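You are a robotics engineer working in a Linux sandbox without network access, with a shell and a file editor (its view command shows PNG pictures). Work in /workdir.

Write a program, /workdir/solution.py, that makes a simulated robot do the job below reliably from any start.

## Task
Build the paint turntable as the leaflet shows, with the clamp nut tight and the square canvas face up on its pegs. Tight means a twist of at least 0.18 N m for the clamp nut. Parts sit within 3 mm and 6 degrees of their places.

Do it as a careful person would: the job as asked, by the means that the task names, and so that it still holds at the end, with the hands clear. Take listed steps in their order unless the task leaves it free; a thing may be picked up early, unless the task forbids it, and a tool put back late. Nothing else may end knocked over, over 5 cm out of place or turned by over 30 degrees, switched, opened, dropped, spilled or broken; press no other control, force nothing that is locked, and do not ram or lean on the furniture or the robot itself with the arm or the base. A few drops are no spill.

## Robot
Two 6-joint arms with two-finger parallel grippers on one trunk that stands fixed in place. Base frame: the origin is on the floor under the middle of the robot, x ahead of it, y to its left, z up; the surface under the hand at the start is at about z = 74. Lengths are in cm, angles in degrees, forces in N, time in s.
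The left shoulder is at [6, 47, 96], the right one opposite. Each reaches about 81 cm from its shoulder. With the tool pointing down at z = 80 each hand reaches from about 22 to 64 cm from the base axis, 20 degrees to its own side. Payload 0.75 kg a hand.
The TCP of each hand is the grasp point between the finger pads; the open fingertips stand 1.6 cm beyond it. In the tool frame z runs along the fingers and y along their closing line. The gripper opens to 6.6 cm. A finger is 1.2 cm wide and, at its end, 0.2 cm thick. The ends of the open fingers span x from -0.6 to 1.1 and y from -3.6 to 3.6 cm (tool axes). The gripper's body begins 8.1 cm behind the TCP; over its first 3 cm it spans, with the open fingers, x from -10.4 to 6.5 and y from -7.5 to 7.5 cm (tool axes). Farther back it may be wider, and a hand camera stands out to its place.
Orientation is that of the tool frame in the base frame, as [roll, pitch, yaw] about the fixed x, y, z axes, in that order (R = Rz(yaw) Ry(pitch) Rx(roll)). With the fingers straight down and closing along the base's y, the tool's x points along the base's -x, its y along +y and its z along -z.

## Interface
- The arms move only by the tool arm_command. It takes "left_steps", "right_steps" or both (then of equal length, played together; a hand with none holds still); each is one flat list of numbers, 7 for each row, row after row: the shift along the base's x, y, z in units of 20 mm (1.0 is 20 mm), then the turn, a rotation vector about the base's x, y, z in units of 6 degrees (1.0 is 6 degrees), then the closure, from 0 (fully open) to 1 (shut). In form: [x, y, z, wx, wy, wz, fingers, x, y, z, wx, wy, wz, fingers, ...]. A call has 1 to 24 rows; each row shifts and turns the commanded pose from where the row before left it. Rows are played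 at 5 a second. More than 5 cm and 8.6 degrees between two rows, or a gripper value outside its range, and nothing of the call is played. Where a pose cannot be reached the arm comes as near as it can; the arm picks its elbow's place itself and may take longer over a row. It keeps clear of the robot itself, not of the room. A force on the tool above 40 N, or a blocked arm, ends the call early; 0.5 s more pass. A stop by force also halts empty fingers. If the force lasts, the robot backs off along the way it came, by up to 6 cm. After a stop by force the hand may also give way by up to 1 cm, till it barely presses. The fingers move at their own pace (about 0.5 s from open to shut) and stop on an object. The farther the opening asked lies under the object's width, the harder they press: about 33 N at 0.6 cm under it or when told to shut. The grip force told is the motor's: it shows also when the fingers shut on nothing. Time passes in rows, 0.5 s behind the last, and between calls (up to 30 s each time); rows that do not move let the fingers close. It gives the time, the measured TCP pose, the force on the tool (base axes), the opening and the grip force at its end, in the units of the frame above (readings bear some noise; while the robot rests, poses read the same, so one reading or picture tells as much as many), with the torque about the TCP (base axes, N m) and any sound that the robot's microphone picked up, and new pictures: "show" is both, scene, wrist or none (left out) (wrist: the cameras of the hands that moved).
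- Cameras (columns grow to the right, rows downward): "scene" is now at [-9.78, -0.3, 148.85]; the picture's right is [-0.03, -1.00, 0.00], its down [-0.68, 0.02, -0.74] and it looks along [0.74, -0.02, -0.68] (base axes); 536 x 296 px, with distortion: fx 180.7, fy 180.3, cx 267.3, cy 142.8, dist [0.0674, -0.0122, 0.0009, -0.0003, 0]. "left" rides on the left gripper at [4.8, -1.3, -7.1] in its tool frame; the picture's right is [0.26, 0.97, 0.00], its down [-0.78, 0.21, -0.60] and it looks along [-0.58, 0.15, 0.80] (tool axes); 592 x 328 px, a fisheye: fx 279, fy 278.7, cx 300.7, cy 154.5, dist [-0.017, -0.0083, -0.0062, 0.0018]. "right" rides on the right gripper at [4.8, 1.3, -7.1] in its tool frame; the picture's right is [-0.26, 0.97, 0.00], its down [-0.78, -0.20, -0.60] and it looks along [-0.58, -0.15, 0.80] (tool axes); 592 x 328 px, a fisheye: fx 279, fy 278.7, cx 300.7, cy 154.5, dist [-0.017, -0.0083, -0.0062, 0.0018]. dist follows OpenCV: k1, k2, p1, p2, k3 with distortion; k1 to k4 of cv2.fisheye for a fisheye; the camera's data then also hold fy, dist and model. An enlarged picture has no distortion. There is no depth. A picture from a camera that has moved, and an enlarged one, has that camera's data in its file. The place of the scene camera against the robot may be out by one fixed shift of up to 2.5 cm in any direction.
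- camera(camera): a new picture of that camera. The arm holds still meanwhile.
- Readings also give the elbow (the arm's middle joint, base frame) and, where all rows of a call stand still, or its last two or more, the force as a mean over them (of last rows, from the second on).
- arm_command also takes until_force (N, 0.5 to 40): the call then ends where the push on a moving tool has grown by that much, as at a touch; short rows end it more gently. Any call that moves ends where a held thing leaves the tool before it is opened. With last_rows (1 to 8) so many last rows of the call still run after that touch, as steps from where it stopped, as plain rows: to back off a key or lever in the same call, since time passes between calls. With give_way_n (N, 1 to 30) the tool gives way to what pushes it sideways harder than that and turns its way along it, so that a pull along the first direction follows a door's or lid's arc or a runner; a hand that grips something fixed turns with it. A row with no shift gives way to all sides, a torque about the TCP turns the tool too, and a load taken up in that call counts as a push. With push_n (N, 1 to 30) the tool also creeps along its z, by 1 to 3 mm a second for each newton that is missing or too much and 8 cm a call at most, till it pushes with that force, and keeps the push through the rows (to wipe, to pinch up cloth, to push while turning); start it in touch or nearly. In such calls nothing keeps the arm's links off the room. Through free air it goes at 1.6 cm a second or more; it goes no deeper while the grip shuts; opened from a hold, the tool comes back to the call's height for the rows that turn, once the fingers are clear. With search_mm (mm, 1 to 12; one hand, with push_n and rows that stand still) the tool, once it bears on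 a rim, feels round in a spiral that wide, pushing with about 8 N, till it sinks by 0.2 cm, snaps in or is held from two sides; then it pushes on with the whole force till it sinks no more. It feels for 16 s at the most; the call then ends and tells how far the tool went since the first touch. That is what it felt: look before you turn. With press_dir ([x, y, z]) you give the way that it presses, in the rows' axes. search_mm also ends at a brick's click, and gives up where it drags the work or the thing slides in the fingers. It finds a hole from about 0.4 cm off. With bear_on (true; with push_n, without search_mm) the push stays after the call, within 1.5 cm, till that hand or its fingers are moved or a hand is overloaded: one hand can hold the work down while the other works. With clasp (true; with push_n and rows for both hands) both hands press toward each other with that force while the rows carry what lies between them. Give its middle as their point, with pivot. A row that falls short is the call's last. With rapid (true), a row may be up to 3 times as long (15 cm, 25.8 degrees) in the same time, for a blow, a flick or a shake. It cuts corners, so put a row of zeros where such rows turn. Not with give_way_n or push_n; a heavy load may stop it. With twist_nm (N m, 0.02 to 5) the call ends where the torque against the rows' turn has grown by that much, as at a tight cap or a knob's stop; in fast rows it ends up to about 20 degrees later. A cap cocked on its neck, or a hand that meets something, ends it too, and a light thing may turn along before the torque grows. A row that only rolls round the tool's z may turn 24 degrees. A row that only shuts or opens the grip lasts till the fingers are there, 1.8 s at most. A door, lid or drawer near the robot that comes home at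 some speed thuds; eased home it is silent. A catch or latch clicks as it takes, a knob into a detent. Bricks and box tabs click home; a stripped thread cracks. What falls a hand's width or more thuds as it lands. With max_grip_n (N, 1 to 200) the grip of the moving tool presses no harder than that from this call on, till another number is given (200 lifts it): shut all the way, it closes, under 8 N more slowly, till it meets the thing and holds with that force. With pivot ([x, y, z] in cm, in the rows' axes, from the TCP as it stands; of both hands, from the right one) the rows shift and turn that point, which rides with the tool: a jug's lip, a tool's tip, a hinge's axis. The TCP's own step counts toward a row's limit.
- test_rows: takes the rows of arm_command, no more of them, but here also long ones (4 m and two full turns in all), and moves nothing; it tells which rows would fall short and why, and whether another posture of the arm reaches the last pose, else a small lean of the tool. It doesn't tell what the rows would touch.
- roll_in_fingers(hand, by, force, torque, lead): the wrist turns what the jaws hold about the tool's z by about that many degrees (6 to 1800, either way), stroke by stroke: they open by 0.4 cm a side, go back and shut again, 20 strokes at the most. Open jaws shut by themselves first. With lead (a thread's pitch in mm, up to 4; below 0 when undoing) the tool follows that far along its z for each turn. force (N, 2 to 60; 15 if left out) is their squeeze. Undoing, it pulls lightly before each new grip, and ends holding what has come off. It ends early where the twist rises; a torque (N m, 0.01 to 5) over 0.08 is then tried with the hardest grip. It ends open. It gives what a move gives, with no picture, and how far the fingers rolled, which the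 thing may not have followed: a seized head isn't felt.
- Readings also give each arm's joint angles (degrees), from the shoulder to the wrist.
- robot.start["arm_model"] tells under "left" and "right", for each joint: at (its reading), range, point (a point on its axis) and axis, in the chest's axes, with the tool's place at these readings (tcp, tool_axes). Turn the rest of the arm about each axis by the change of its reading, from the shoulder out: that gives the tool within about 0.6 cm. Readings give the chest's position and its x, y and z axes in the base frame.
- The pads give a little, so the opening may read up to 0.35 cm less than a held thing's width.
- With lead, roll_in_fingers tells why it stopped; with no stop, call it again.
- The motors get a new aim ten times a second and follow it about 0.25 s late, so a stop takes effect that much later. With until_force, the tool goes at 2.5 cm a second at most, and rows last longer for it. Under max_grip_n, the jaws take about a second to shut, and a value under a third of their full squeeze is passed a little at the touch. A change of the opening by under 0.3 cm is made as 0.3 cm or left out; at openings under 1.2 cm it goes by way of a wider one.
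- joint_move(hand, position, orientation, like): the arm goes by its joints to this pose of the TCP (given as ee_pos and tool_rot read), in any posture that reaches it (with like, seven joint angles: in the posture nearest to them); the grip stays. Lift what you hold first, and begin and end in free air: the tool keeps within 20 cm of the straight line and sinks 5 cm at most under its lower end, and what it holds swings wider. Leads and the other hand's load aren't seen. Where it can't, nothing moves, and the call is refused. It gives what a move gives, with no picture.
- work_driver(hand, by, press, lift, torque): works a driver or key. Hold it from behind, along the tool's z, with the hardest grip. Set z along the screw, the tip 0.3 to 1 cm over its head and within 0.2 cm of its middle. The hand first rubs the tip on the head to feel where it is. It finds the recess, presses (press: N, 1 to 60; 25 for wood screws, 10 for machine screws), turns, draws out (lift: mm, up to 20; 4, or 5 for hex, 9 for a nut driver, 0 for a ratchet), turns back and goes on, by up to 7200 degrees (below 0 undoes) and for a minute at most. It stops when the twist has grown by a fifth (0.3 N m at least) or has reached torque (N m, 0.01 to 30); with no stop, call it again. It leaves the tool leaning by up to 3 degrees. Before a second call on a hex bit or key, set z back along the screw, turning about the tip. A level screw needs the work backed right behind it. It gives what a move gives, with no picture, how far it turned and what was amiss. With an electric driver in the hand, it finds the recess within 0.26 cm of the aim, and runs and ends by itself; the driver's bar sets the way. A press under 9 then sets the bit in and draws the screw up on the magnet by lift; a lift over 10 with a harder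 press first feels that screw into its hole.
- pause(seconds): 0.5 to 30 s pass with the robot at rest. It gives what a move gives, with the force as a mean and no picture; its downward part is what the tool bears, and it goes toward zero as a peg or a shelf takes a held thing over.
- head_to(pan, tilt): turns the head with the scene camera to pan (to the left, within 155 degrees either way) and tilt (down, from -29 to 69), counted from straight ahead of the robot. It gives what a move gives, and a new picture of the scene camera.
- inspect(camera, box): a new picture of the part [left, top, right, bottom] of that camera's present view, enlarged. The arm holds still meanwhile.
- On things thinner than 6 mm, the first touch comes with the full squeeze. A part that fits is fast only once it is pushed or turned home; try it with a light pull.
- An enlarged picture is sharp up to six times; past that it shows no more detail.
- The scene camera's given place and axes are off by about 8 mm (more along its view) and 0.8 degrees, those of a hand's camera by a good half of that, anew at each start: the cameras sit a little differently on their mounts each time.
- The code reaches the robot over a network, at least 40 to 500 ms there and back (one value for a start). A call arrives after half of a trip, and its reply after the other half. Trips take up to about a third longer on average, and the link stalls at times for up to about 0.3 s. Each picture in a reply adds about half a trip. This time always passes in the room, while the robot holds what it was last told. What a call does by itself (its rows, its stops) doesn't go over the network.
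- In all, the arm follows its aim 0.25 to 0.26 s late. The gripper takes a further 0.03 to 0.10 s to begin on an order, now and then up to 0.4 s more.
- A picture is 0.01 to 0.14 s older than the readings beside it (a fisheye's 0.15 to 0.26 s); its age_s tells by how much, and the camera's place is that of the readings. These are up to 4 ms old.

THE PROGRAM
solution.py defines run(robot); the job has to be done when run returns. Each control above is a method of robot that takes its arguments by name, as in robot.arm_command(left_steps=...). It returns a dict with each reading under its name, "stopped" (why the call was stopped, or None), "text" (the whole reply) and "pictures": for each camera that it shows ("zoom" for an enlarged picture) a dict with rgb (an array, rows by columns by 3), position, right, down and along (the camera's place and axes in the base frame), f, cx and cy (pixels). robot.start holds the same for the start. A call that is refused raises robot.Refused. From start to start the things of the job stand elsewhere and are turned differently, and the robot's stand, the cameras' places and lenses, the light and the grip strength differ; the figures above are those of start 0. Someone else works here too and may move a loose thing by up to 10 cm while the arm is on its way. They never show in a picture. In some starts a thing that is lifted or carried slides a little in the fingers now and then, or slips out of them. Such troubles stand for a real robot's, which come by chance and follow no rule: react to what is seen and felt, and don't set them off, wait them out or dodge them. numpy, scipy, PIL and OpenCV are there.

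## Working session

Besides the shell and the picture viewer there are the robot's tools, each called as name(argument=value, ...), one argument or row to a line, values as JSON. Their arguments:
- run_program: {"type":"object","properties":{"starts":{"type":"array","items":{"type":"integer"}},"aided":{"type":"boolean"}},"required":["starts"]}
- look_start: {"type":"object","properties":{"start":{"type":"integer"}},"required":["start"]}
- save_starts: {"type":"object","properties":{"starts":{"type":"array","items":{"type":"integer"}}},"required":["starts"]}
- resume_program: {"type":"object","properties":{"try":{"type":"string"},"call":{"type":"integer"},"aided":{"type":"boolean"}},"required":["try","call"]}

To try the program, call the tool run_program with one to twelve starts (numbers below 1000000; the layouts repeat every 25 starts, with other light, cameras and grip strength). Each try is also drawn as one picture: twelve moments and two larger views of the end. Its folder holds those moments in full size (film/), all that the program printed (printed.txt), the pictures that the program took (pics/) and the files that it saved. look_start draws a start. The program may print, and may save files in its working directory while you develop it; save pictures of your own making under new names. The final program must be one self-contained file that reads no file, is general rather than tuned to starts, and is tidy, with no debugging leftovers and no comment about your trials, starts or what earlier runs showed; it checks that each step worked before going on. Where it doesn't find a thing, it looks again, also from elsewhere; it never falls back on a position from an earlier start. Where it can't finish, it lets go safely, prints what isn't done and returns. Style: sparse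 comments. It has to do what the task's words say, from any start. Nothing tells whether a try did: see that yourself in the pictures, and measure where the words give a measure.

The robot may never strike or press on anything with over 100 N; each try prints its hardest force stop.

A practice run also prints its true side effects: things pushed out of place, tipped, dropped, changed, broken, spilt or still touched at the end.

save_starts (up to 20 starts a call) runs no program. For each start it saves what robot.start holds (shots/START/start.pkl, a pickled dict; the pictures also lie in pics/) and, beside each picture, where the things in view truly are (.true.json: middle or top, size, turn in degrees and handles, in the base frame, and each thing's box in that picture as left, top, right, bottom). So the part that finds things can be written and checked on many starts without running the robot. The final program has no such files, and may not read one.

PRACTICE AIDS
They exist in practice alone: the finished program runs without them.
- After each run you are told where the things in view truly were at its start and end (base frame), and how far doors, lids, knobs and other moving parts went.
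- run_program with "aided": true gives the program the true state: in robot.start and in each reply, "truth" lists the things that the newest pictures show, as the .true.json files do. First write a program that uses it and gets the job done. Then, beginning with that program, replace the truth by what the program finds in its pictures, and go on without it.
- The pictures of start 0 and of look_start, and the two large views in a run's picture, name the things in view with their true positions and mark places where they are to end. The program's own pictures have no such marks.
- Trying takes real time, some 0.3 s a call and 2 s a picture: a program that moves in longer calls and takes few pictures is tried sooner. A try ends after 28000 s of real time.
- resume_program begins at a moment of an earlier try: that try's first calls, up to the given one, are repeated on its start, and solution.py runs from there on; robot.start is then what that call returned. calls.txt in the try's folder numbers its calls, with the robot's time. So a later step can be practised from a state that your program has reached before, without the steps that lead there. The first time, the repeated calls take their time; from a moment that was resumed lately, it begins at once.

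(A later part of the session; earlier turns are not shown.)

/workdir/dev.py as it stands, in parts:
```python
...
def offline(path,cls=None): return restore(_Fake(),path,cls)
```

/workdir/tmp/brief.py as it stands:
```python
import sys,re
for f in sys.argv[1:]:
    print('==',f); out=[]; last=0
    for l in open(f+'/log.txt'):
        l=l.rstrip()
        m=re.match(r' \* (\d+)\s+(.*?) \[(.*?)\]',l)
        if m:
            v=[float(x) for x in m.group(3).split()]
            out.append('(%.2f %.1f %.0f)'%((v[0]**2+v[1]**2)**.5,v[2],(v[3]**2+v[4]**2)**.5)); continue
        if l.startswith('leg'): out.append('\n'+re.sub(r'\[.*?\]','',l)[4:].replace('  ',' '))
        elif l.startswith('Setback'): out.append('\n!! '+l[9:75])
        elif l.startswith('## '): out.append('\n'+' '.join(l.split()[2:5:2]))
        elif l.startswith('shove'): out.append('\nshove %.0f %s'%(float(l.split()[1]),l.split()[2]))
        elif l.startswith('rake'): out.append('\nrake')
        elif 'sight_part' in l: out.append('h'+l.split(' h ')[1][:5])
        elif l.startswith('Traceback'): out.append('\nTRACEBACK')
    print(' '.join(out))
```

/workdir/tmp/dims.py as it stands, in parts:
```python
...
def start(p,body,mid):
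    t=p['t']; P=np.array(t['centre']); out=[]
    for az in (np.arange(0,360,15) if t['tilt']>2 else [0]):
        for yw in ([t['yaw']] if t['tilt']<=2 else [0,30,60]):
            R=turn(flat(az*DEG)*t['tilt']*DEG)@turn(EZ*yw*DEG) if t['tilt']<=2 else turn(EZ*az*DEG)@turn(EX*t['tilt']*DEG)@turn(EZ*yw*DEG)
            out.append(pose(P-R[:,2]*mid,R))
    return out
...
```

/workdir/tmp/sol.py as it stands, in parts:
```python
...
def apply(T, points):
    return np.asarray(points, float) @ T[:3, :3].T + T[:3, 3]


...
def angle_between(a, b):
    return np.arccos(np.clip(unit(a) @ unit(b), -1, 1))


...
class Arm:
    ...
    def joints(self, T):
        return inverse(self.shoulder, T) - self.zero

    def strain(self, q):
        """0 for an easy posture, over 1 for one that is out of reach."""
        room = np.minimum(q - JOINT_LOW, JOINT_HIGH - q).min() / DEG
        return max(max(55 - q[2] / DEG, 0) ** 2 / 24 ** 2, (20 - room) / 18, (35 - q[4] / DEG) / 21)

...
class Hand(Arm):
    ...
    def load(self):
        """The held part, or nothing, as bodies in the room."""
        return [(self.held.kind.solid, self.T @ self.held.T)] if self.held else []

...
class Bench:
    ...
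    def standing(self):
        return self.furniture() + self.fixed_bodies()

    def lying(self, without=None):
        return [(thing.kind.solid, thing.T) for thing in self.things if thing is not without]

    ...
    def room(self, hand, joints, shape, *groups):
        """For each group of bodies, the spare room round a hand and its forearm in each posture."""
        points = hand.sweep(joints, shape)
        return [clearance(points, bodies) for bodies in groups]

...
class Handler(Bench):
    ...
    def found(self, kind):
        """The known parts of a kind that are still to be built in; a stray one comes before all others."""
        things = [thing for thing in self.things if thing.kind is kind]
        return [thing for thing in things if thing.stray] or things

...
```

```bash
cd /workdir && cat > tmp/h1.py <<'E'
from dev import *
b=offline('runs/075_start61/state_s1.pkl',Job)
th=b.found(HUB)[0]; print(th.T, th.middle, th.score); print(b.leaflet, b.ground.board)
h=b.left; print(h.zero/DEG)
kind=HUB
tools=[(i,k,th.T@S@G) for i,G in enumerate(kind.grasps) for k,S in enumerate(kind.turns)]
shape=h.shape(6.0); standing=b.standing()
for i,k,T in tools:
    q=h.joints(T)
    if T[2,2]<0.1 and h.strain(q)<=1:
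        sp=[b.room(h,[q],shape,[body])[0][0] for body in standing[:5]]
        fr=b.room(h,[q],shape,b.lying(th),[(kind.solid,th.T)])
        if min(sp)>-0.8: print(i,k,'strain %.2f'%h.strain(q),'z',T[:3,2],'y',T[:3,1],np.round(sp,2),np.round(fr,2).ravel(), np.round(q/DEG))
E
python - < tmp/h1.py | head -50
```

```text
[[-0.   -0.42  0.91 64.87]
 [ 1.   -0.    0.   31.18]
 [ 0.    0.91  0.42 75.23]
 [ 0.    0.    0.    1.  ]] [67.27 31.18 76.35] 0.42352047148733574
[[ 0.99 -0.16  0.   71.06]
 [ 0.16  0.99 -0.   -0.5 ]
 [-0.    0.    1.   74.  ]
 [ 0.    0.    0.    1.  ]] [[ 1.    0.01  0.   45.97]
 [-0.01  1.    0.   -3.98]
 [ 0.    0.    1.   74.9 ]
 [ 0.    0.    0.    1.  ]]
[ 2.32 -0.68  0.49 -5.18  0.95 -1.14]
```

```bash
cd /workdir && ls runs/075_start35/*.pkl | head -20; cat > tmp/h2.py <<'E'
from dev import *
b=offline('runs/075_start35/state_s1.pkl',Job)
th=b.found(BEARING)[0]; print(th.T, th.middle, th.score); print(b.leaflet, b.ground.board)
h=b.left; print(h.zero/DEG)
kind=BEARING
tools=[(i,k,th.T@S@G) for i,G in enumerate(kind.grasps+SLANTING_GRASPS[kind]) for k,S in enumerate(kind.turns)]
shape=h.shape(4.4); standing=b.standing()
for i,k,T in tools:
    q=h.joints(T)
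    if T[2,2]<0.1 and h.strain(q)<=1:
        sp=[b.room(h,[q],shape,[body])[0][0] for body in standing[:5]]
        fr=b.room(h,[q],shape,b.lying(th),[(kind.solid,th.T)])
        print(i,k,'strain %.2f'%h.strain(q),'z',T[:3,2],np.round(sp,2),np.round(fr,2).ravel(), np.round(q/DEG))
E
python - < tmp/h2.py | head -50
```

```text
runs/075_start35/state_s0.pkl
runs/075_start35/state_s1.pkl
runs/075_start35/state_s2.pkl
runs/075_start35/view_57_spot.pkl
runs/075_start35/view_65_held.pkl
runs/075_start35/view_79_spot.pkl
[[ 1.    0.    0.05 71.04]
 [-0.    1.   -0.02 15.16]
 [-0.05  0.02  1.   73.98]
 [ 0.    0.    0.    1.  ]] [71.07 15.15 74.48] 0.26348258582992906
[[  0.98   0.17   0.    72.93]
 [ -0.17   0.98   0.   -11.13]
 [ -0.    -0.     1.    74.  ]
 [  0.     0.     0.     1.  ]] [[  1.    0.    0.   45.9]
 [ -0.    1.    0.  -13.8]
 [  0.    0.    1.   74.9]
 [  0.    0.    0.    1. ]]
[ 0.1  -0.37  0.27  0.57  0.5   3.27]
```

View /workdir/runs/075_start35/film.png

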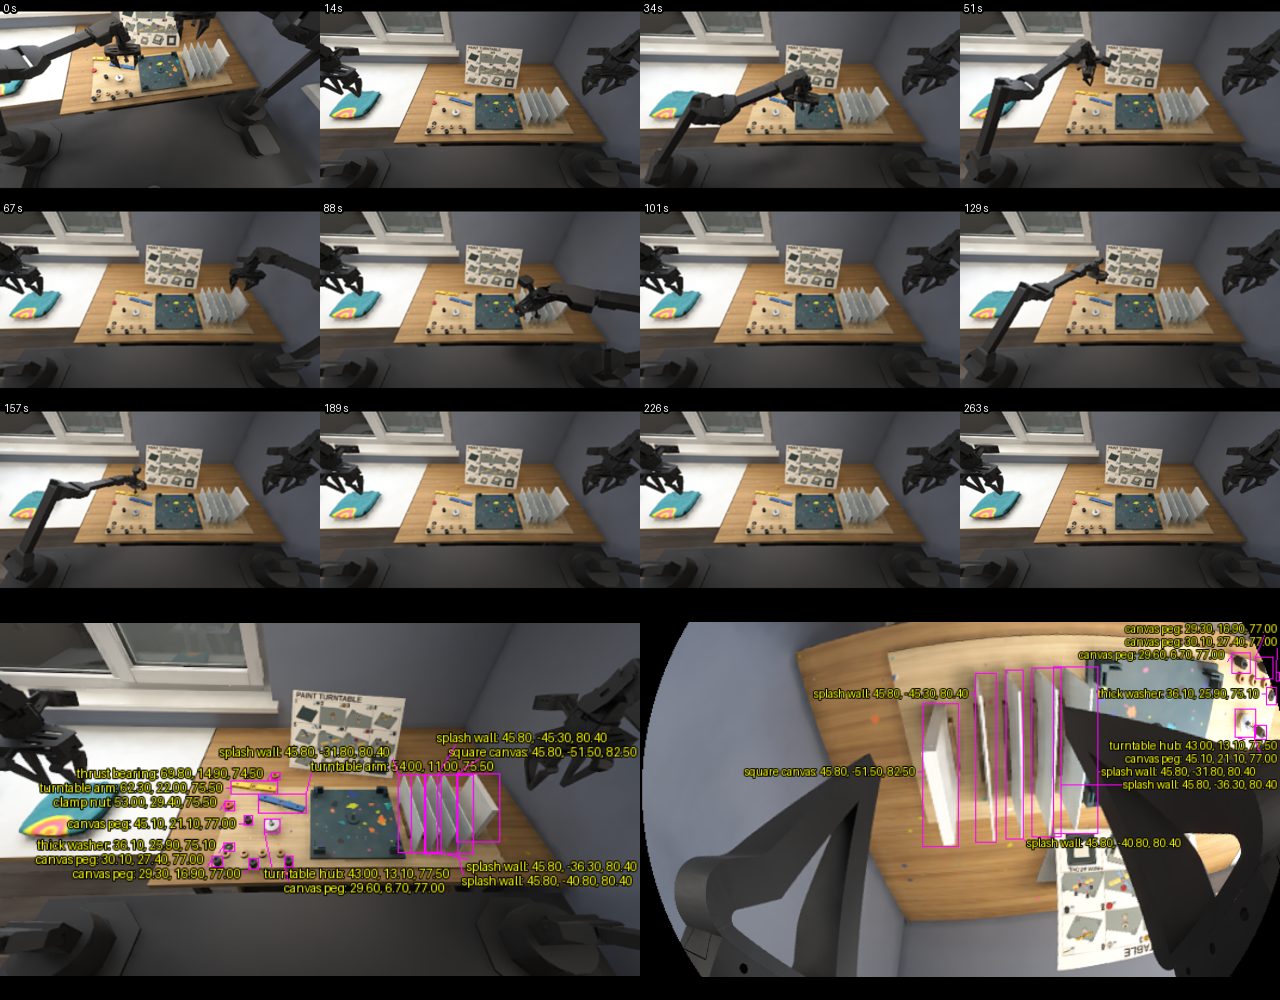

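```bash
cd /workdir && cat > tmp/h2.py <<'E'
from dev import *
b=offline('runs/075_start35/state_s1.pkl',Job)
th=b.found(BEARING)[0]
h=b.left
kind=BEARING
for i,G in enumerate(kind.grasps+SLANTING_GRASPS[kind]):
    tools=[th.T@S@G for S in kind.turns]
    T=min(tools,key=lambda T:h.strain(h.joints(T))); q=h.joints(T)
    print(i,'lean %.0f'%(angle_between(T[:3,2],-EZ)/DEG),'strain %.2f'%h.strain(q),T[:3,3],np.round(q/DEG), np.linalg.norm(apply(T,-HAND*EZ)-h.shoulder))
E
python - < tmp/h2.py | head -50; python - <<'E'
import pickle
d=pickle.load(open('/workdir/shots/0/start.pkl','rb'))
print(d['arm_model']['left'])
E
```

```text
0 lean 33 strain 3.37 [71.8  15.13 75.74] [-23.  82.  11. -13. 118. -29.] 83.23184325772765
1 lean 25 strain 3.37 [71.69 15.13 75.82] [-24.  81.  11. -10. 111. -28.] 80.84649446636256
2 lean 17 strain 3.37 [71.56 15.13 75.86] [-24.  80.  11.  -7. 105. -28.] 78.32966119153724
3 lean 9 strain 3.37 [71.41 15.13 75.86] [-25.  79.  11.  -4.  98. -28.] 75.72260529322965
4 lean 1 strain 3.37 [71.27 15.13 75.87] [-26.  79.  11.  -0.  91. -29.] 73.09004772841578
5 lean 7 strain 3.37 [71.11 15.13 75.95] [-27.  79.  11.   3.  84. -30.] 70.44832035462156
6 lean 15 strain 3.37 [70.95 15.13 76.  ] [-28.  80.  11.   7.  76. -32.] 67.87996965639638
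7 lean 23 strain 3.37 [70.79 15.13 76.01] [-30.  81.  11.  12.  69. -35.] 65.43908648136166
8 lean 31 strain 3.37 [70.65 15.13 75.98] [-31.  82.  11.  17.  61. -38.] 63.195559366221495
9 lean 39 strain 1.40 [70.62 15.44 75.92] [-25.  73.  32.  -7.  36.   6.] 59.585349866968166
10 lean 47 strain 1.11 [70.54 15.48 75.82] [-25.  68.  47. -14.  19.  13.] 57.656889092320185
11 lean 51 strain 1.10 [70.41 15.33 75.63] [-29.  68.  50.  41.  16. -52.] 57.173259667401986
12 lean 54 strain 1.07 [70.37 15.34 75.58] [-29.  67.  53.  57.  13. -69.] 56.64341859136244
13 lean 57 strain 1.11 [70.34 15.35 75.53] [-30.  67.  55.  80.  12. -92.] 56.18623681628988
14 lean 60 strain 1.08 [70.3  15.36 75.47] [ -30.   67.   57.  103.   12. -114.] 55.794087027474184
15 lean 63 strain 1.09 [70.26 15.37 75.41] [ -30.   68.   58.  120.   15. -132.] 55.474850336146915
16 lean 66 strain 1.08 [70.33 15.6  75.34] [ -25.   67.   61. -159.   15.  158.] 54.854357561496634
17 lean 69 strain 1.12 [70.31 15.61 75.27] [ -25.   68.   62. -164.   19.  162.] 54.69042995609734
18 lean 72 strain 1.18 [70.28 15.62 75.2 ] [ -25.   69.   62. -166.   23.  165.] 54.592997230859986
19 lean 75 strain 1.24 [70.25 15.64 75.12] [ -25.   70.   62. -168.   28.  167.] 54.57877238084184
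20 lean 78 strain 1.32 [70.23 15.65 75.04] [ -24.   72.   62. -170.   32.  168.] 54.64610650186133
21 lean 81 strain 1.40 [70.21 15.66 74.96] [ -24.   73.   61. -171.   35.  169.] 54.79489157590361
22 lean 84 strain 1.48 [70.19 15.67 74.95] [ -24.   75.   61. -171.   39.  169.] 54.998019160397284
{'at': [60.56, 16.98, 0.0, 63.23, 0.12, 100.7, 60.34], 'range': [[-175.0, 175.0], [-104.0, 70.0], [0.0, 0.0], [2.0, 178.0], [-175.0, 175.0], [-105.0, 126.0], [-175.0, 175.0]], 'point': [[6.0, 47.0, -4.8], [6.0, 47.0, 0.0], [6.0, 47.0, 0.0], [13.11, 34.41, 26.95], [22.79, 17.24, 30.35], [27.63, 8.66, 32.05], [27.53, 8.8, 21.58]], 'axis': [[0.0, 0.0, -1.0], [0.8709, 0.4915, 0.0], [0.0, 0.0, 0.0], [0.8709, 0.4915, 0.0], [-0.4843, 0.8582, -0.17], [0.8711, 0.4912, -0.0021], [0.0096, -0.0128, 0.9999]], 'slides': [False, False, False, False, False, False, False], 'tcp': [27.45, 8.92, 12.08], 'tool_axes': [[-1.0, 0.0034, 0.0089], [0.0035, 0.9999, 0.0128], [-0.0088, 0.0128, -0.9999]]}
```

```bash
cd /workdir && python tmp/brief.py runs/075_start57 runs/075_start27 | cut -c1-420
```

```text
== runs/075_start57

s0 54 
thrust bearing left lean 34 True 0.0  (0.20 4.7 1) (0.10 3.1 0) (0.09 2.6 2) h2.56  h2.49  h-0.04 
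s1 126 
hub left lean 34 True 0.0  (0.64 3.7 2) (0.41 2.2 2) (0.09 0.6 0) h0.06  
s2 162 
yellow arm left lean 18 True 0.0  (0.21 4.7 0) (0.04 1.5 2) (0.10 0.0 2) h0.00  
s3 197 
blue arm left lean 18 True 90.0  
shove 90 left 
blue arm left lean 18 True 0.0  (0.31 4.5 1) (0.04 1.3 0) (0.37 0.6 5) (0.05 1.0 0) (0.18 -0.0 1) h0.03  
s4 252 
washer left lean 26 True 0.0  (0.06 3.4 0) (0.03 2.2 0) (0.09 1.6 1) (0.07 1.9 1) (0.03 1.3 1) h0.06  
s5 305 
clamp nut left lean 34 True 0.0  (0.26 2.9 1) (0.04 1.5 1) (0.09 0.8 0) h0.73  h0.75  h0.53  h0.30  h0.14  h0.05  h0.08  
s6 446 
peg right lean 3 True 0.0  (0.25 3.3 1) (0.02 1.5 0) (0.04 0.3 1) h-0.02 
peg left lean 10 True 0.0  (0.10 2.9 1) (0.05 1.6 1) (0.04 0.2 5) h-0.03 
peg left lean 26 True 0.0  (0.45 2.6 1) (0.04 1.6 0) (0.06 0.5 0) h-0.06 
peg left lean 10 True 90.0  
shove 90 left 
peg left lean 10 True 0.0  (0.30 3.0 0) (0.07 1.3 0) (0.01 0.2 2) h-0.01 
shove -69 right 
shove 4 right 
s7 600 
canvas right lean 81 True 0.0  (0.13 3.8 1) (0.11 1.5 0) (0.16 0.3 0) 
s8 646 
wall right lean 22 True 0.0  
wall right lean 22 True 0.0  (0.41 3.6 1) (0.16 0.7 0) (0.01 0.1 1) 
s9 686 
wall right lean 0 True 0.0  (0.88 5.5 2) (0.08 3.2 0) (0.02 1.8 0) 
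s10 728 
wall right lean 25 True 0.0  (0.26 3.3 2) (0.07 0.8 0) (0.07 0.0 0) 
s11 764 
wall right lean 0 True 0.0  (0.47 5.4 1) (0.15 3.3 0) (0.06 1.7 1) 
s12 806 
s13 808 
s14 814
== runs/075_start27

s0 54 
thrust bearing left lean 42 True 0.0  (0.09 4.6 0) (0.08 3.3 0) (0.06 2.5 1) h2.48  h2.49  h-0.02 
s1 122 
hub left lean 18 False 0.0  
hub right lean 34 True 0.0  (0.12 3.5 0) (0.09 2.2 0) (0.07 0.5 1) h0.07  
s2 178 
yellow arm left lean 42 True 0.0  (0.33 4.5 1) (0.06 1.1 1) (0.08 0.1 0) h-0.00 
s3 209 
rake 
blue arm left lean 34 True 45.0  
shove 45 left 
blue arm left lean 34 True 0.0  (0.24 3.9 0) (0.15 1.6 1) (0.06 0.7 1) (0.03 0.8 2) (0.06 0.6 0) (0.04 0.9 0) (0.06 0.7 0) (0.07 0.8 0) (0.13 0.6 0) (0.02 0.8 0) (0.07 0.6 0) (0.09 0.8 0) (0.14 0.6 0) (0.04 0.9 0) (0.04 0.0 0) h0.03  
s4 332 
washer left lean 30 False 0.0  
washer right lean 34 True 0.0  (0.34 3.6 1) (0.09 2.1 1) (0.08 1.1 1) h0.06  
s5 389 
clamp nut left lean 42 True 0.0  (0.38 2.6 0) (0.09 1.6 1) (0.03 0.8 0) h0.64  h0.77  h0.55  h0.32  h0.17  h0.14  h0.05  h0.02  
s6 529 
peg right lean 18 True 0.0  (0.13 3.0 1) (0.02 1.7 1) (0.04 0.4 1) h-0.03 
peg left lean 34 True 0.0  (0.34 2.8 0) (0.06 1.5 0) (0.06 0.3 1) h-0.04 
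peg left lean 34 True 45.0  
shove 45 right 
peg left lean 34 True 0.0  (0.38 3.1 1) (0.06 1.5 0) (0.04 0.3 1) h-0.04 
peg left lean 34 True 90.0  
shove 90 right 
peg left lean 34 True 0.0  (0.18 3.0 0) (0.08 1.5 0) (0.03 0.1 1) h-0.02 
shove 33 right 
s7 684 
canvas right lean 81 True 0.0  
!! no clear way for the right hand (0.40 3.4 1) (0.17 1.6 0) (0.09 0.1 0) 
!! no clear way for the right hand 
s8 735 
wall right lean 43 True 0.0  (0.30 3.1 1) (0.13 0.8 0) (0.06 0.0 0) 
s9 771 
wall right lean 8 True 0.0  (0.25 5.7 0) (0.04 3.1 1) (0.04 1.6 0) 
s10 806 
wall right lean 38 True 0.0  (0.34 2.7 1) (0.13 1.2 1) (0.16 0.2 1) 
s11 841 
wall right lean 0 True 0.0  (0.40 5.6 1) (0.07 3.4 0) (0.10 1.5 0) 
s12 873 
s13 875 
s14 881
```

```bash
cd /workdir && cat src/j_nut.py src/k_panels.py
```

```text
# ---------------------------------------------------------------- the clamp nut

QUARTER = np.pi / 2
PITCH, TIGHT = 0.125, 0.29
PUSHER, CRANK_LEVEL, CRANK_RADIUS, CRANK_RISE = np.array([0.2, 0, 0.3]), 5.9, 7.2, 3.3
SWEPT_MODEL = Solid([Round(HUB_SEAT + FLANGE, HUB_SEAT + FLANGE + ARM_HEIGHT, ARM_HALF + 0.2)])
Push = collections.namedtuple("Push", "home lean swivel roll end")


class Fitter(Builder):

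    def sight_part(self, hand, seat, highest):
        """A part as it hangs at its seat, and how high."""
        kind, place = seat.kind, self.place_of(seat)
        part = lattice(2.5, 2.5, 2.5, 0) + kind.middle if kind.long else kind.solid.bounds.corners * 1.2
        wide, near = hand.look(), hand.look(np.vstack([apply(shifted(place, EZ * z), part) for z in (-0.5, highest)]))
        self.check_base(hand, [wide])
        if self.on_rotor:
            self.check_rotor(hand, [wide, near], 20 * DEG)
        place, views = self.place_of(seat), [wide, near] if kind.long else [near]
        screen = Group(self.rotor_bodies() + [(HAND_MODEL, self.other(hand).T)])
        shifts = np.array([EZ * z for z in np.arange(-0.1, highest, 0.05)])
        starts = [place] + search(near, kind.solid, [place], shifts, int(near.f[0] / 150) + 1, 3, screen)
        sigma = play(place, place, [0.03, 0.03, 1.0, 0.05, 0.05, 0.03])
        fit = max((Fit(views, kind.solid, T, sigma, (int(near.f[0] / 100) + 4, 4), place, screen) for T in starts), key=lambda f: f.score)
        self.last_view = near  #dev
        return Thing(kind, fit.T, fit.score, True), fit.T[2, 3] - place[2, 3]

    def crank_pose(self, push, angle, rise=0.0, out=0.0):
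        """The pusher at an angle round the spindle; it leans the more the farther that is from its shoulder."""
        lean = push.lean + 0.6 * push.lean * (1 - np.cos(angle - push.home))
        R = tool_axes(push.home + np.pi + push.swivel, lean) @ about_z(push.roll)
        return pose(apply(self.anchor, (CRANK_LEVEL + rise) * EZ) + (CRANK_RADIUS + out) * flat(angle) - R @ PUSHER, R)

    def crankings(self, holder, hand, nut):
        """Ways for one hand to hold the nut while the other pushes the arms round: cost, grip and push."""
        still, grips, pushes = self.standing() + self.lying(), [], []
        for G, S in itertools.product(NUT.grasps[-4:], NUT.turns):
            joints = [holder.joints(shifted(nut @ S @ G, way)) for way in (0 * EZ, 4 * EZ)]
            strain = max(holder.strain(q) for q in joints)
            if strain < 1 and self.room(holder, joints, holder.shape(4.4), still + [(SWEPT_MODEL, self.base)])[0].min() > 0.05:
                grips.append((2 * strain, nut @ S @ G))
        home, shape = heading(hand.shoulder - self.base[:3, 3]), hand.shape(0.0)
        for lean, swivel, roll, end in itertools.product(range(20, 51, 5), (-25, -10, 0, 10, 25), (0, -90, 90, -130, 130), (25, 45, 60, 75)):
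            push = Push(home, lean * DEG, swivel * DEG, roll * DEG, home + end * DEG)
            joints = [hand.joints(self.crank_pose(push, push.end - a * DEG, rise)) for a in range(0, 121, 30) for rise in (0, CRANK_RISE)]
            strain = max(hand.strain(q) for q in joints)
            if strain < 1:
                pushes.append((2 * strain + max(70 + swivel - end, 0) / 50, push, joints))
        for cost, push, joints in sorted(pushes, key=first)[:150]:
            points = hand.sweep(joints, shape)
            if clearance(points, still).min() > 0.5:
                for more, grip in sorted(grips, key=first)[:24]:
                    spare = clearance(points, holder.bodies(grip, 4.4)).min()
                    if spare > 0.5:
                        yield cost + more + 3 * ramp(spare, 3.5, 0.5), grip, push

    def start_stroke(self, hand, push):
        """The way down behind the next arm, the angle at which it ends, and by how much the stroke turns that arm."""
        bare, arm = hand.shape(0.0) * [1, 1, 1, 0], heading((self.base @ self.rotor)[:3, 0])
        q = hand.joints(self.crank_pose(push, push.end))
        lag = next((a for a in np.arange(40, 4, -2) * DEG if self.room(hand, [q], bare, self.rotor_bodies(push.end + a - arm))[0][0] < 0), 0.2)
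        by = (push.end + lag - arm - 20 * DEG) % QUARTER + 20 * DEG
        angle = push.end + lag - by - 38 * DEG
        way = [self.crank_pose(push, angle, rise) for rise in (CRANK_RISE, CRANK_RISE, 0)]
        if np.linalg.norm(apply(hand.T, PUSHER) - self.base[:3, 3]) > 18:
            self.travel(hand, way[0])
        return way, angle, by

    def way_back(self, push, angle):
        return [self.crank_pose(push, angle - a * DEG, rise) for a, rise in ((0, 0), (8, 0), (12, CRANK_RISE), (50, CRANK_RISE))]

    def quick_stroke(self, hand, push):
        way, angle, by = self.start_stroke(hand, push)
        arc = [self.crank_pose(push, a) for a in np.linspace(angle, push.end, int((push.end - angle) / (16 * DEG)) + 2)[1:]]
        hand.go(*way, *arc, *self.way_back(push, push.end), step=2.6)
        self.rotor = self.rotor @ spin(by)

    def gentle_stroke(self, hand, push):
        """A stroke that ends when the nut is tight. Returns the greatest twist that the holding hand felt."""
        holder, (way, angle, by) = self.other(hand), self.start_stroke(hand, push)
        trim, twist, most = np.zeros(2), 0.0, 0.0
        while angle < push.end and most < TIGHT:
            angle = min(angle + (9 if twist > 0.1 else 22) * DEG, push.end)
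            hand.go(*way, self.crank_pose(push, angle, *trim), step=2.0, free=False)
            way, at = [], apply(hand.T, PUSHER) - self.anchor[:3, 3]
            trim = np.clip(trim + 0.7 * np.array([CRANK_LEVEL - at[2], CRANK_RADIUS - np.hypot(*at[:2])]), -0.8, 0.8)
            twist = hand.reply[holder.name + "_wrist_torque"][2]
            if twist > 0.2:
                twist = np.mean([self.robot.pause(seconds=0.5)[holder.name + "_wrist_torque"][2] for _ in range(3)])
            most = max(most, twist)
            print('   push %.0f lag %.0f z %.2f r %.2f twist %.2f' % ((push.end - angle) / DEG, wrap(angle - heading(at)) / DEG, at[2], np.hypot(*at[:2]), twist))  #dev
        short = wrap(push.end - heading(at))
        hand.go(*self.way_back(push, push.end - short - 6 * DEG), step=2.6)
        self.rotor = self.rotor @ spin(by - short)
        self.check_rotor(holder, [holder.look()], 45 * DEG)
        return most

    def tighten(self):
        """Holds the nut still and cranks the arms round under it."""
        for holder in self.right, self.left:
            hand = self.other(holder)
            options = list(self.crankings(holder, hand, self.place_of(NUT_SEAT)))
            if options:
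                break
        else:
            raise Trouble("the hands cannot share the room at the nut")
        _, grip, push = min(options, key=first)
        print(holder.name, np.degrees(push) - [0, 0, 0, 0, push.home / DEG])  #dev
        reach = pose(grip[:3, 3] - self.place_of(NUT_SEAT)[:3, 3], grip[:3, :3])
        self.park(hand)
        holder.closure, hand.closure = 1 - 4.5 / OPENING, 1.0
        self.travel(holder, shifted(grip, EZ + 5 * retreat(grip)))
        self.sight_rotor(holder, QUARTER)
        heights, twist = [], 0.0
        while twist < TIGHT:
            nut, height = self.sight_part(holder, NUT_SEAT, 1.2)
            heights.append(height)
            if nut.score < 0.2 or len(heights) > 4 and heights[-5] - height < 0.1:
                break
            grip = shifted(reach, self.place_of(NUT_SEAT)[:3, 3] + EZ * (height - 0.08))
            holder.settle(grip, 0.1, free=False)
            holder.fingers(0)
            quick = int(np.clip((height - 0.14) / (PITCH / 4), 0, 7))
            for _ in range(quick):
                self.quick_stroke(hand, push)
            for _ in range(3 * (not quick)):
                if twist < TIGHT:
                    twist = max(twist, self.gentle_stroke(hand, push))
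            print('crank', heights[-1], quick, twist, self.robot.n)  #dev
            holder.fingers(4.5)
        holder.go(shifted(holder.T, 4.5 * retreat(grip)), step=1.5)
        self.park(hand)
        self.sight_rotor(holder, QUARTER)
        if twist < TIGHT - 0.04 or self.sight_part(holder, NUT_SEAT, 1.2)[1] > 0.2:
            raise Trouble("the clamp nut does not get tight")


# ---------------------------------------------------------------- canvas and walls

CANVAS_LEVEL = FLANGE + ARM_HEIGHT - PIN + SHOULDER


def canvas_seat(side, tilt):
    """The canvas on its pegs, hinged up about the two that lie across from the given side."""
    hinge = spin((side + 0.5) * QUARTER) @ pose([-5.65, 0, CANVAS_LEVEL])
    return Seat(CANVAS, hinge @ pose(R=about_y(-tilt)) @ pose([5.65, 0, 0]), [1.1], 0.5, 0.2)


def wall_seat(side, tilt=0.0):
    """A wall in its slots, or standing in their mouths with its top leaning inward."""
    if not tilt:
        return Seat(WALL, spin(side * QUARTER) @ pose([0, SLOT, PLATE]), [2.8], 2.2, 0.2, turning=False)
    leaning = spin(side * QUARTER) @ pose([0, SLOT, POST - 0.22], turn(EX * tilt))
    return Seat(WALL, leaning, [0.3], -1, -0.05, turning=False, mouth=(0.22, 0.3, 0.45))


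CANVAS_SEAT = canvas_seat(0, 0.0)


class Finisher(Fitter):

    def sight_built(self, views, seat, highest):
        """A part as it lies at its seat in pictures from afar."""
        kind, place = seat.kind, self.place_of(seat)
        screen = Group([body for body in self.fixed_bodies() + self.rotor_bodies() + self.lying()
                        if body[0] is not kind.solid or np.linalg.norm(body[1][:3, 3] - place[:3, 3]) > 1])
        pitched = [place @ pose(R=about_y(a * DEG)) for a in ((0, -3, 3, -6, 6) if kind is WALL else (0,))]
        starts = [place] + search(views[0], kind.solid, pitched, lattice(0.15, 0, 0, highest / 2) + EZ * highest / 2, 2, 3, screen)
        slack = {WALL: (0.15, 0.04, 0.001), CANVAS: (0.3, 0.3, 0.05), PEG: (0.15, 0.15, 0.05)}[kind]
        sigma = play(place, place, [*slack[:2], 0.6, 0.04, 0.05, slack[2]])
        fit = max((Fit(views, kind.solid, T, sigma, (5, 3), place, screen) for T in starts), key=lambda f: f.score)
        self.last_view, self.last_wide = views[0], views[-1]  #dev
        return Thing(kind, fit.T, fit.score, True)

    def canvas_miss(self):
        """The shift and turn by which the canvas misses its place, or None if it is not there."""
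        canvas = self.sight_built(self.witnesses(), CANVAS_SEAT, 1.2)
        return offset(canvas.T, self.place_of(CANVAS_SEAT)) if canvas.score > 0.4 else None

    def canvas_lies(self):
        """Whether the canvas lies right. One that lies askew on its pegs is noted, to be taken again."""
        self.things = [thing for thing in self.things if not thing.stray]
        miss = self.canvas_miss()
        if miss is None:
            return False
        if np.hypot(*miss[:2]) < 0.27 and np.hypot(*miss[3:5]) < 2.5 * DEG:
            self.on_rotor.append(Thing(CANVAS, CANVAS_SEAT.T))
            return True
        self.things.append(Thing(CANVAS, shifted(self.place_of(self.leg.seat), miss[:3]), stray=True))
        return False

    def lay_canvas(self):
        """Lays the canvas on its pegs. It shifts as the fingers open, so they take it again till it lies in the middle."""
        if self.leg and not self.leg.hand.held and self.canvas_lies():
            return
        self.rotor = pose(EZ * HUB_SEAT) @ spin(heading(self.rotor[:3, 0]))
        leg = self.fetch([canvas_seat(side, 9 * DEG) for side in range(4)])
        hand, seat, bias = leg.hand, leg.seat, np.zeros(3)
        self.insert(hand, seat, leg.tool)
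        for tries_left in range(5, -1, -1):
            held, goal = hand.held, shifted(self.place_of(seat), bias + seat.rest * EZ)
            hand.settle(self.aimed(hand, goal), 0.07, held.T[:3, 3], (1, 1, 0.7) + CANVAS.lever, 4, False)
            hand.held = None
            for gap in (2.6, 3.8, 5.2, OPENING):
                hand.fingers(gap)
            above = hand.T
            hand.go(shifted(above, -0.4 * EZ))
            miss = self.canvas_miss()
            if miss is None or np.hypot(*miss[:2]) < 0.16 and np.hypot(*miss[3:5]) < 2 * DEG or not tries_left:
                break
            bias = np.clip(bias - 0.8 * miss[:3] * [1, 1, 0], -0.3, 0.3)
            hand.go(above, free=False)
            hand.fingers(0, SOFT_GRIP)
            hand.fingers(0)
            hand.held = held
            self.aim(hand, seat)
        hand.held = held
        self.let_go(hand, OPENING)
        self.things.append(Thing(CANVAS, self.place_of(CANVAS_SEAT), stray=True))
        self.park(hand)
        if not self.canvas_lies():
            raise Trouble("the canvas does not lie right on its pegs")

    def right_wall(self, hand, side):
        """Opens the fingers to a fork and pushes a leaning wall upright, so that it slides down its slots."""
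        foot, gap = self.base @ wall_seat(side, 1e-6).T, 1.8
        wall = hand.T @ hand.held.T
        tilt, inward = angle_between(wall[:3, 2], foot[:3, 2]), -np.sign(hand.T[:3, 1] @ foot[:3, 1])
        tip = FINGERTIP + EY * inward * gap / 2
        axis, start = foot[:3, 0], apply(hand.T, FINGERTIP + EY * inward * 0.15)
        for extra in (0, 0.25, 0.5, 0.75, 1.0):
            way = []
            for angle in np.linspace(0, tilt, 9):
                R = turn(axis * angle * extra) @ hand.T[:3, :3]
                way.append(pose(foot[:3, 3] + turn(-axis * angle) @ (start - foot[:3, 3]) - R @ tip, R))
            if hand.strain(hand.joints(way[-1])) < 0.8:
                break
        print('righting', np.degrees(tilt), extra, hand.strain(hand.joints(way[-1])))  #dev
        hand.held = None
        hand.fingers(gap)
        hand.go(*way, step=1.0, free=False)
        hand.go(shifted(hand.T, retreat(hand.T) * 4.5), step=1.5, free=False)

    def wall_stands(self, side):
        """Whether a wall is down in its slots. One that hangs in them is noted, to be taken again."""
        seat, self.things = wall_seat(side), [thing for thing in self.things if not thing.stray]
        wall = self.sight_built(self.witnesses(), seat, 3.0)
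        if wall.score < 0.5:
            return False
        if (apply(inv(self.place_of(seat)) @ wall.T, WALL.feet)[:, 2] < 0.45).all():
            self.on_base.append(Thing(WALL, seat.T))
            return True
        self.things.append(wall)
        return False

    def stand_wall(self, side):
        if self.leg and not self.leg.hand.held and self.wall_stands(side):
            return
        leg = self.fetch([wall_seat(side, tilt * DEG) for tilt in (0, 10, 15, 20, 25, 30)])
        self.insert(leg.hand, leg.seat, leg.tool)
        self.right_wall(leg.hand, side) if leg.seat.T[2, 2] < 0.999 else self.let_go(leg.hand)
        if not self.wall_stands(side):
            raise Trouble("the wall does not stand in its slots")
```

```bash
cd /workdir && grep -A60 'shove 45' runs/075_start27/log.txt | grep -E 'blue|check_rotor' | head -36 | cut -c1-200
```

```text
   check_rotor 0.81[ 0.08 -0.04  2.82 -0.33 -0.16 43.77] 0.3s
leg blue arm left [-4.97  0.    1.98] lean 34 True 0.0 [56.43 -3.73 80.4 ]
   spot 227 blue arm True 0.88[67.76 23.87 75.47] tilt 4[([67.5, 23.7, 75.5], 114.0, 0)] 0.4s
   spot 229 blue arm True 0.90[67.78 23.96 75.51] tilt 1[([67.5, 23.7, 75.5], 114.0, 0)] 0.5s
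   check_rotor 0.88[ 0.05 -0.06  2.82 -0.13 -0.15 43.73] 0.2s
 * 238  blue arm [ 0.01 -0.24  3.94 -0.15 -0.3  -0.44] 0.78 gap 2.29 [56.43 -4.   84.84] [([55.8, -4.2, 84.7], 133.0, 1)]
   check_rotor 0.79[ 0.05 -0.09  2.84  0.06 -0.12 43.85] 0.2s
 * 246  blue arm [-0.11  0.1   1.61  0.53  1.39  0.04] 0.79 gap 2.29 [56.32 -3.67 82.49] [([55.8, -4.0, 80.8], 44.0, 0), ([55.8, -3.9, 82.4], 134.0, 2)]
   check_rotor 0.67[ 0.06 -0.1   2.81 -0.06  0.07 43.  ] 0.1s
 * 254  blue arm [ 0.05 -0.04  0.67  0.99  0.97  0.16] 0.81 gap 2.29 [56.52 -3.84 81.57] [([55.8, -4.0, 80.8], 43.0, 0), ([56.0, -4.1, 81.4], 133.0, 1)]
   check_rotor 0.71[ 0.05 -0.1   2.82 -0.07 -0.07 43.14] 0.2s
 * 259  blue arm [ 0.02 -0.02  0.77  0.97  1.38  0.33] 0.81 gap 2.29 [56.49 -3.8  81.68] [([55.8, -4.0, 80.8], 43.0, 0), ([55.9, -4.1, 81.5], 133.0, 1)]
   check_rotor 0.70[ 0.01 -0.14  2.83  0.02 -0.25 43.28] 0.2s
 * 266  blue arm [ 0.04 -0.04  0.62 -0.4   0.29 -0.09] 0.81 gap 2.29 [56.51 -3.78 81.51] [([55.8, -4.0, 80.8], 43.0, 0), ([55.9, -4.1, 81.4], 133.0, 0)]
   check_rotor 0.68[ 0.02 -0.07  2.83 -0.16 -0.05 43.26] 0.3s
 * 270  blue arm [ 0.04 -0.01  0.95  0.03  0.39 -0.03] 0.81 gap 2.29 [56.44 -3.75 81.87] [([55.8, -4.0, 80.8], 43.0, 0), ([55.9, -4.0, 81.7], 133.0, 0)]
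   check_rotor 0.68[-0.02 -0.12  2.8   0.06 -0.05 43.36] 0.1s
 * 278  blue arm [ 0.   -0.06  0.67 -0.28  0.15  0.16] 0.81 gap 2.29 [56.44 -3.82 81.6 ] [([55.8, -4.0, 80.8], 43.0, 0), ([55.9, -4.1, 81.4], 133.0, 1)]
   check_rotor 0.71[ 0.04 -0.07  2.82 -0.03 -0.06 43.18] 0.2s
 * 281  blue arm [ 0.04 -0.06  0.78 -0.23  0.23  0.29] 0.81 gap 2.29 [56.49 -3.82 81.67] [([55.8, -4.0, 80.8], 43.0, 0), ([55.9, -4.1, 81.6], 133.0, 0)]
   check_rotor 0.70[-0.05 -0.11  2.81 -0.1  -0.19 43.25] 0.2s
 * 287  blue arm [ 0.11 -0.06  0.63 -0.12 -0.13  0.41] 0.82 gap 2.29 [56.56 -3.83 81.54] [([55.8, -4.0, 80.8], 43.0, 0), ([56.0, -4.1, 81.4], 133.0, 1)]
   check_rotor 0.68[ 0.02 -0.06  2.78 -0.06  0.05 42.85] 0.1s
 * 291  blue arm [-0.    0.02  0.81  0.17 -0.2   0.02] 0.82 gap 2.29 [56.42 -3.77 81.72] [([55.8, -3.9, 80.8], 43.0, 0), ([55.9, -4.0, 81.6], 133.0, 0)]
   check_rotor 0.68[-0.02 -0.15  2.81 -0.05 -0.23 43.38] 0.2s
 * 297  blue arm [ 0.   -0.07  0.63 -0.07 -0.03 -0.41] 0.82 gap 2.29 [56.39 -3.81 81.54] [([55.8, -4.0, 80.8], 43.0, 0), ([55.9, -4.1, 81.4], 133.0, 0)]
   check_rotor 0.70[-0.02 -0.12  2.82  0.09 -0.07 42.42] 0.2s
 * 303  blue arm [-0.05  0.08  0.79  0.13  0.3   0.75] 0.82 gap 2.29 [56.34 -3.66 81.69] [([55.8, -4.0, 80.8], 42.0, 0), ([55.8, -4.0, 81.6], 133.0, 0)]
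   check_rotor 0.69[ 0.02 -0.08  2.82  0.07 -0.17 42.23] 0.2s
 * 313  blue arm [ 0.08 -0.11  0.63 -0.3  -0.37  0.41] 0.81 gap 2.29 [56.52 -3.89 81.54] [([55.8, -4.0, 80.8], 42.0, 0), ([56.0, -4.2, 81.4], 133.0, 1)]
   check_rotor 0.71[-0.03 -0.11  2.83  0.16 -0.27 42.42] 0.1s
 * 317  blue arm [ 0.03 -0.03  0.86  0.04 -0.46  0.09] 0.81 gap 2.29 [56.43 -3.76 81.76] [([55.8, -4.0, 80.8], 42.0, 0), ([55.9, -4.1, 81.6], 132.0, 1)]
   check_rotor 0.64[ 0.02 -0.06  2.84 -0.08 -0.21 42.64] 0.1s
 * 328  blue arm [-0.03 -0.02  0.02  0.41  0.04 -0.2 ] 0.79 gap 2.29 [56.38 -3.75 80.94] [([55.8, -4.0, 80.8], 42.0, 0), ([55.8, -4.0, 80.8], 132.0, 0)]
   check_rotor 0.53[ 0.02 -0.08  2.85 -0.37 -0.17 42.4 ] 0.3s
   sight_part 332 blue arm h 0.03 score 0.87[([55.8, -4.0, 80.8], 42.0, 0), ([55.8, -4.0, 80.8], 132.0, 0)] 2.0s
```

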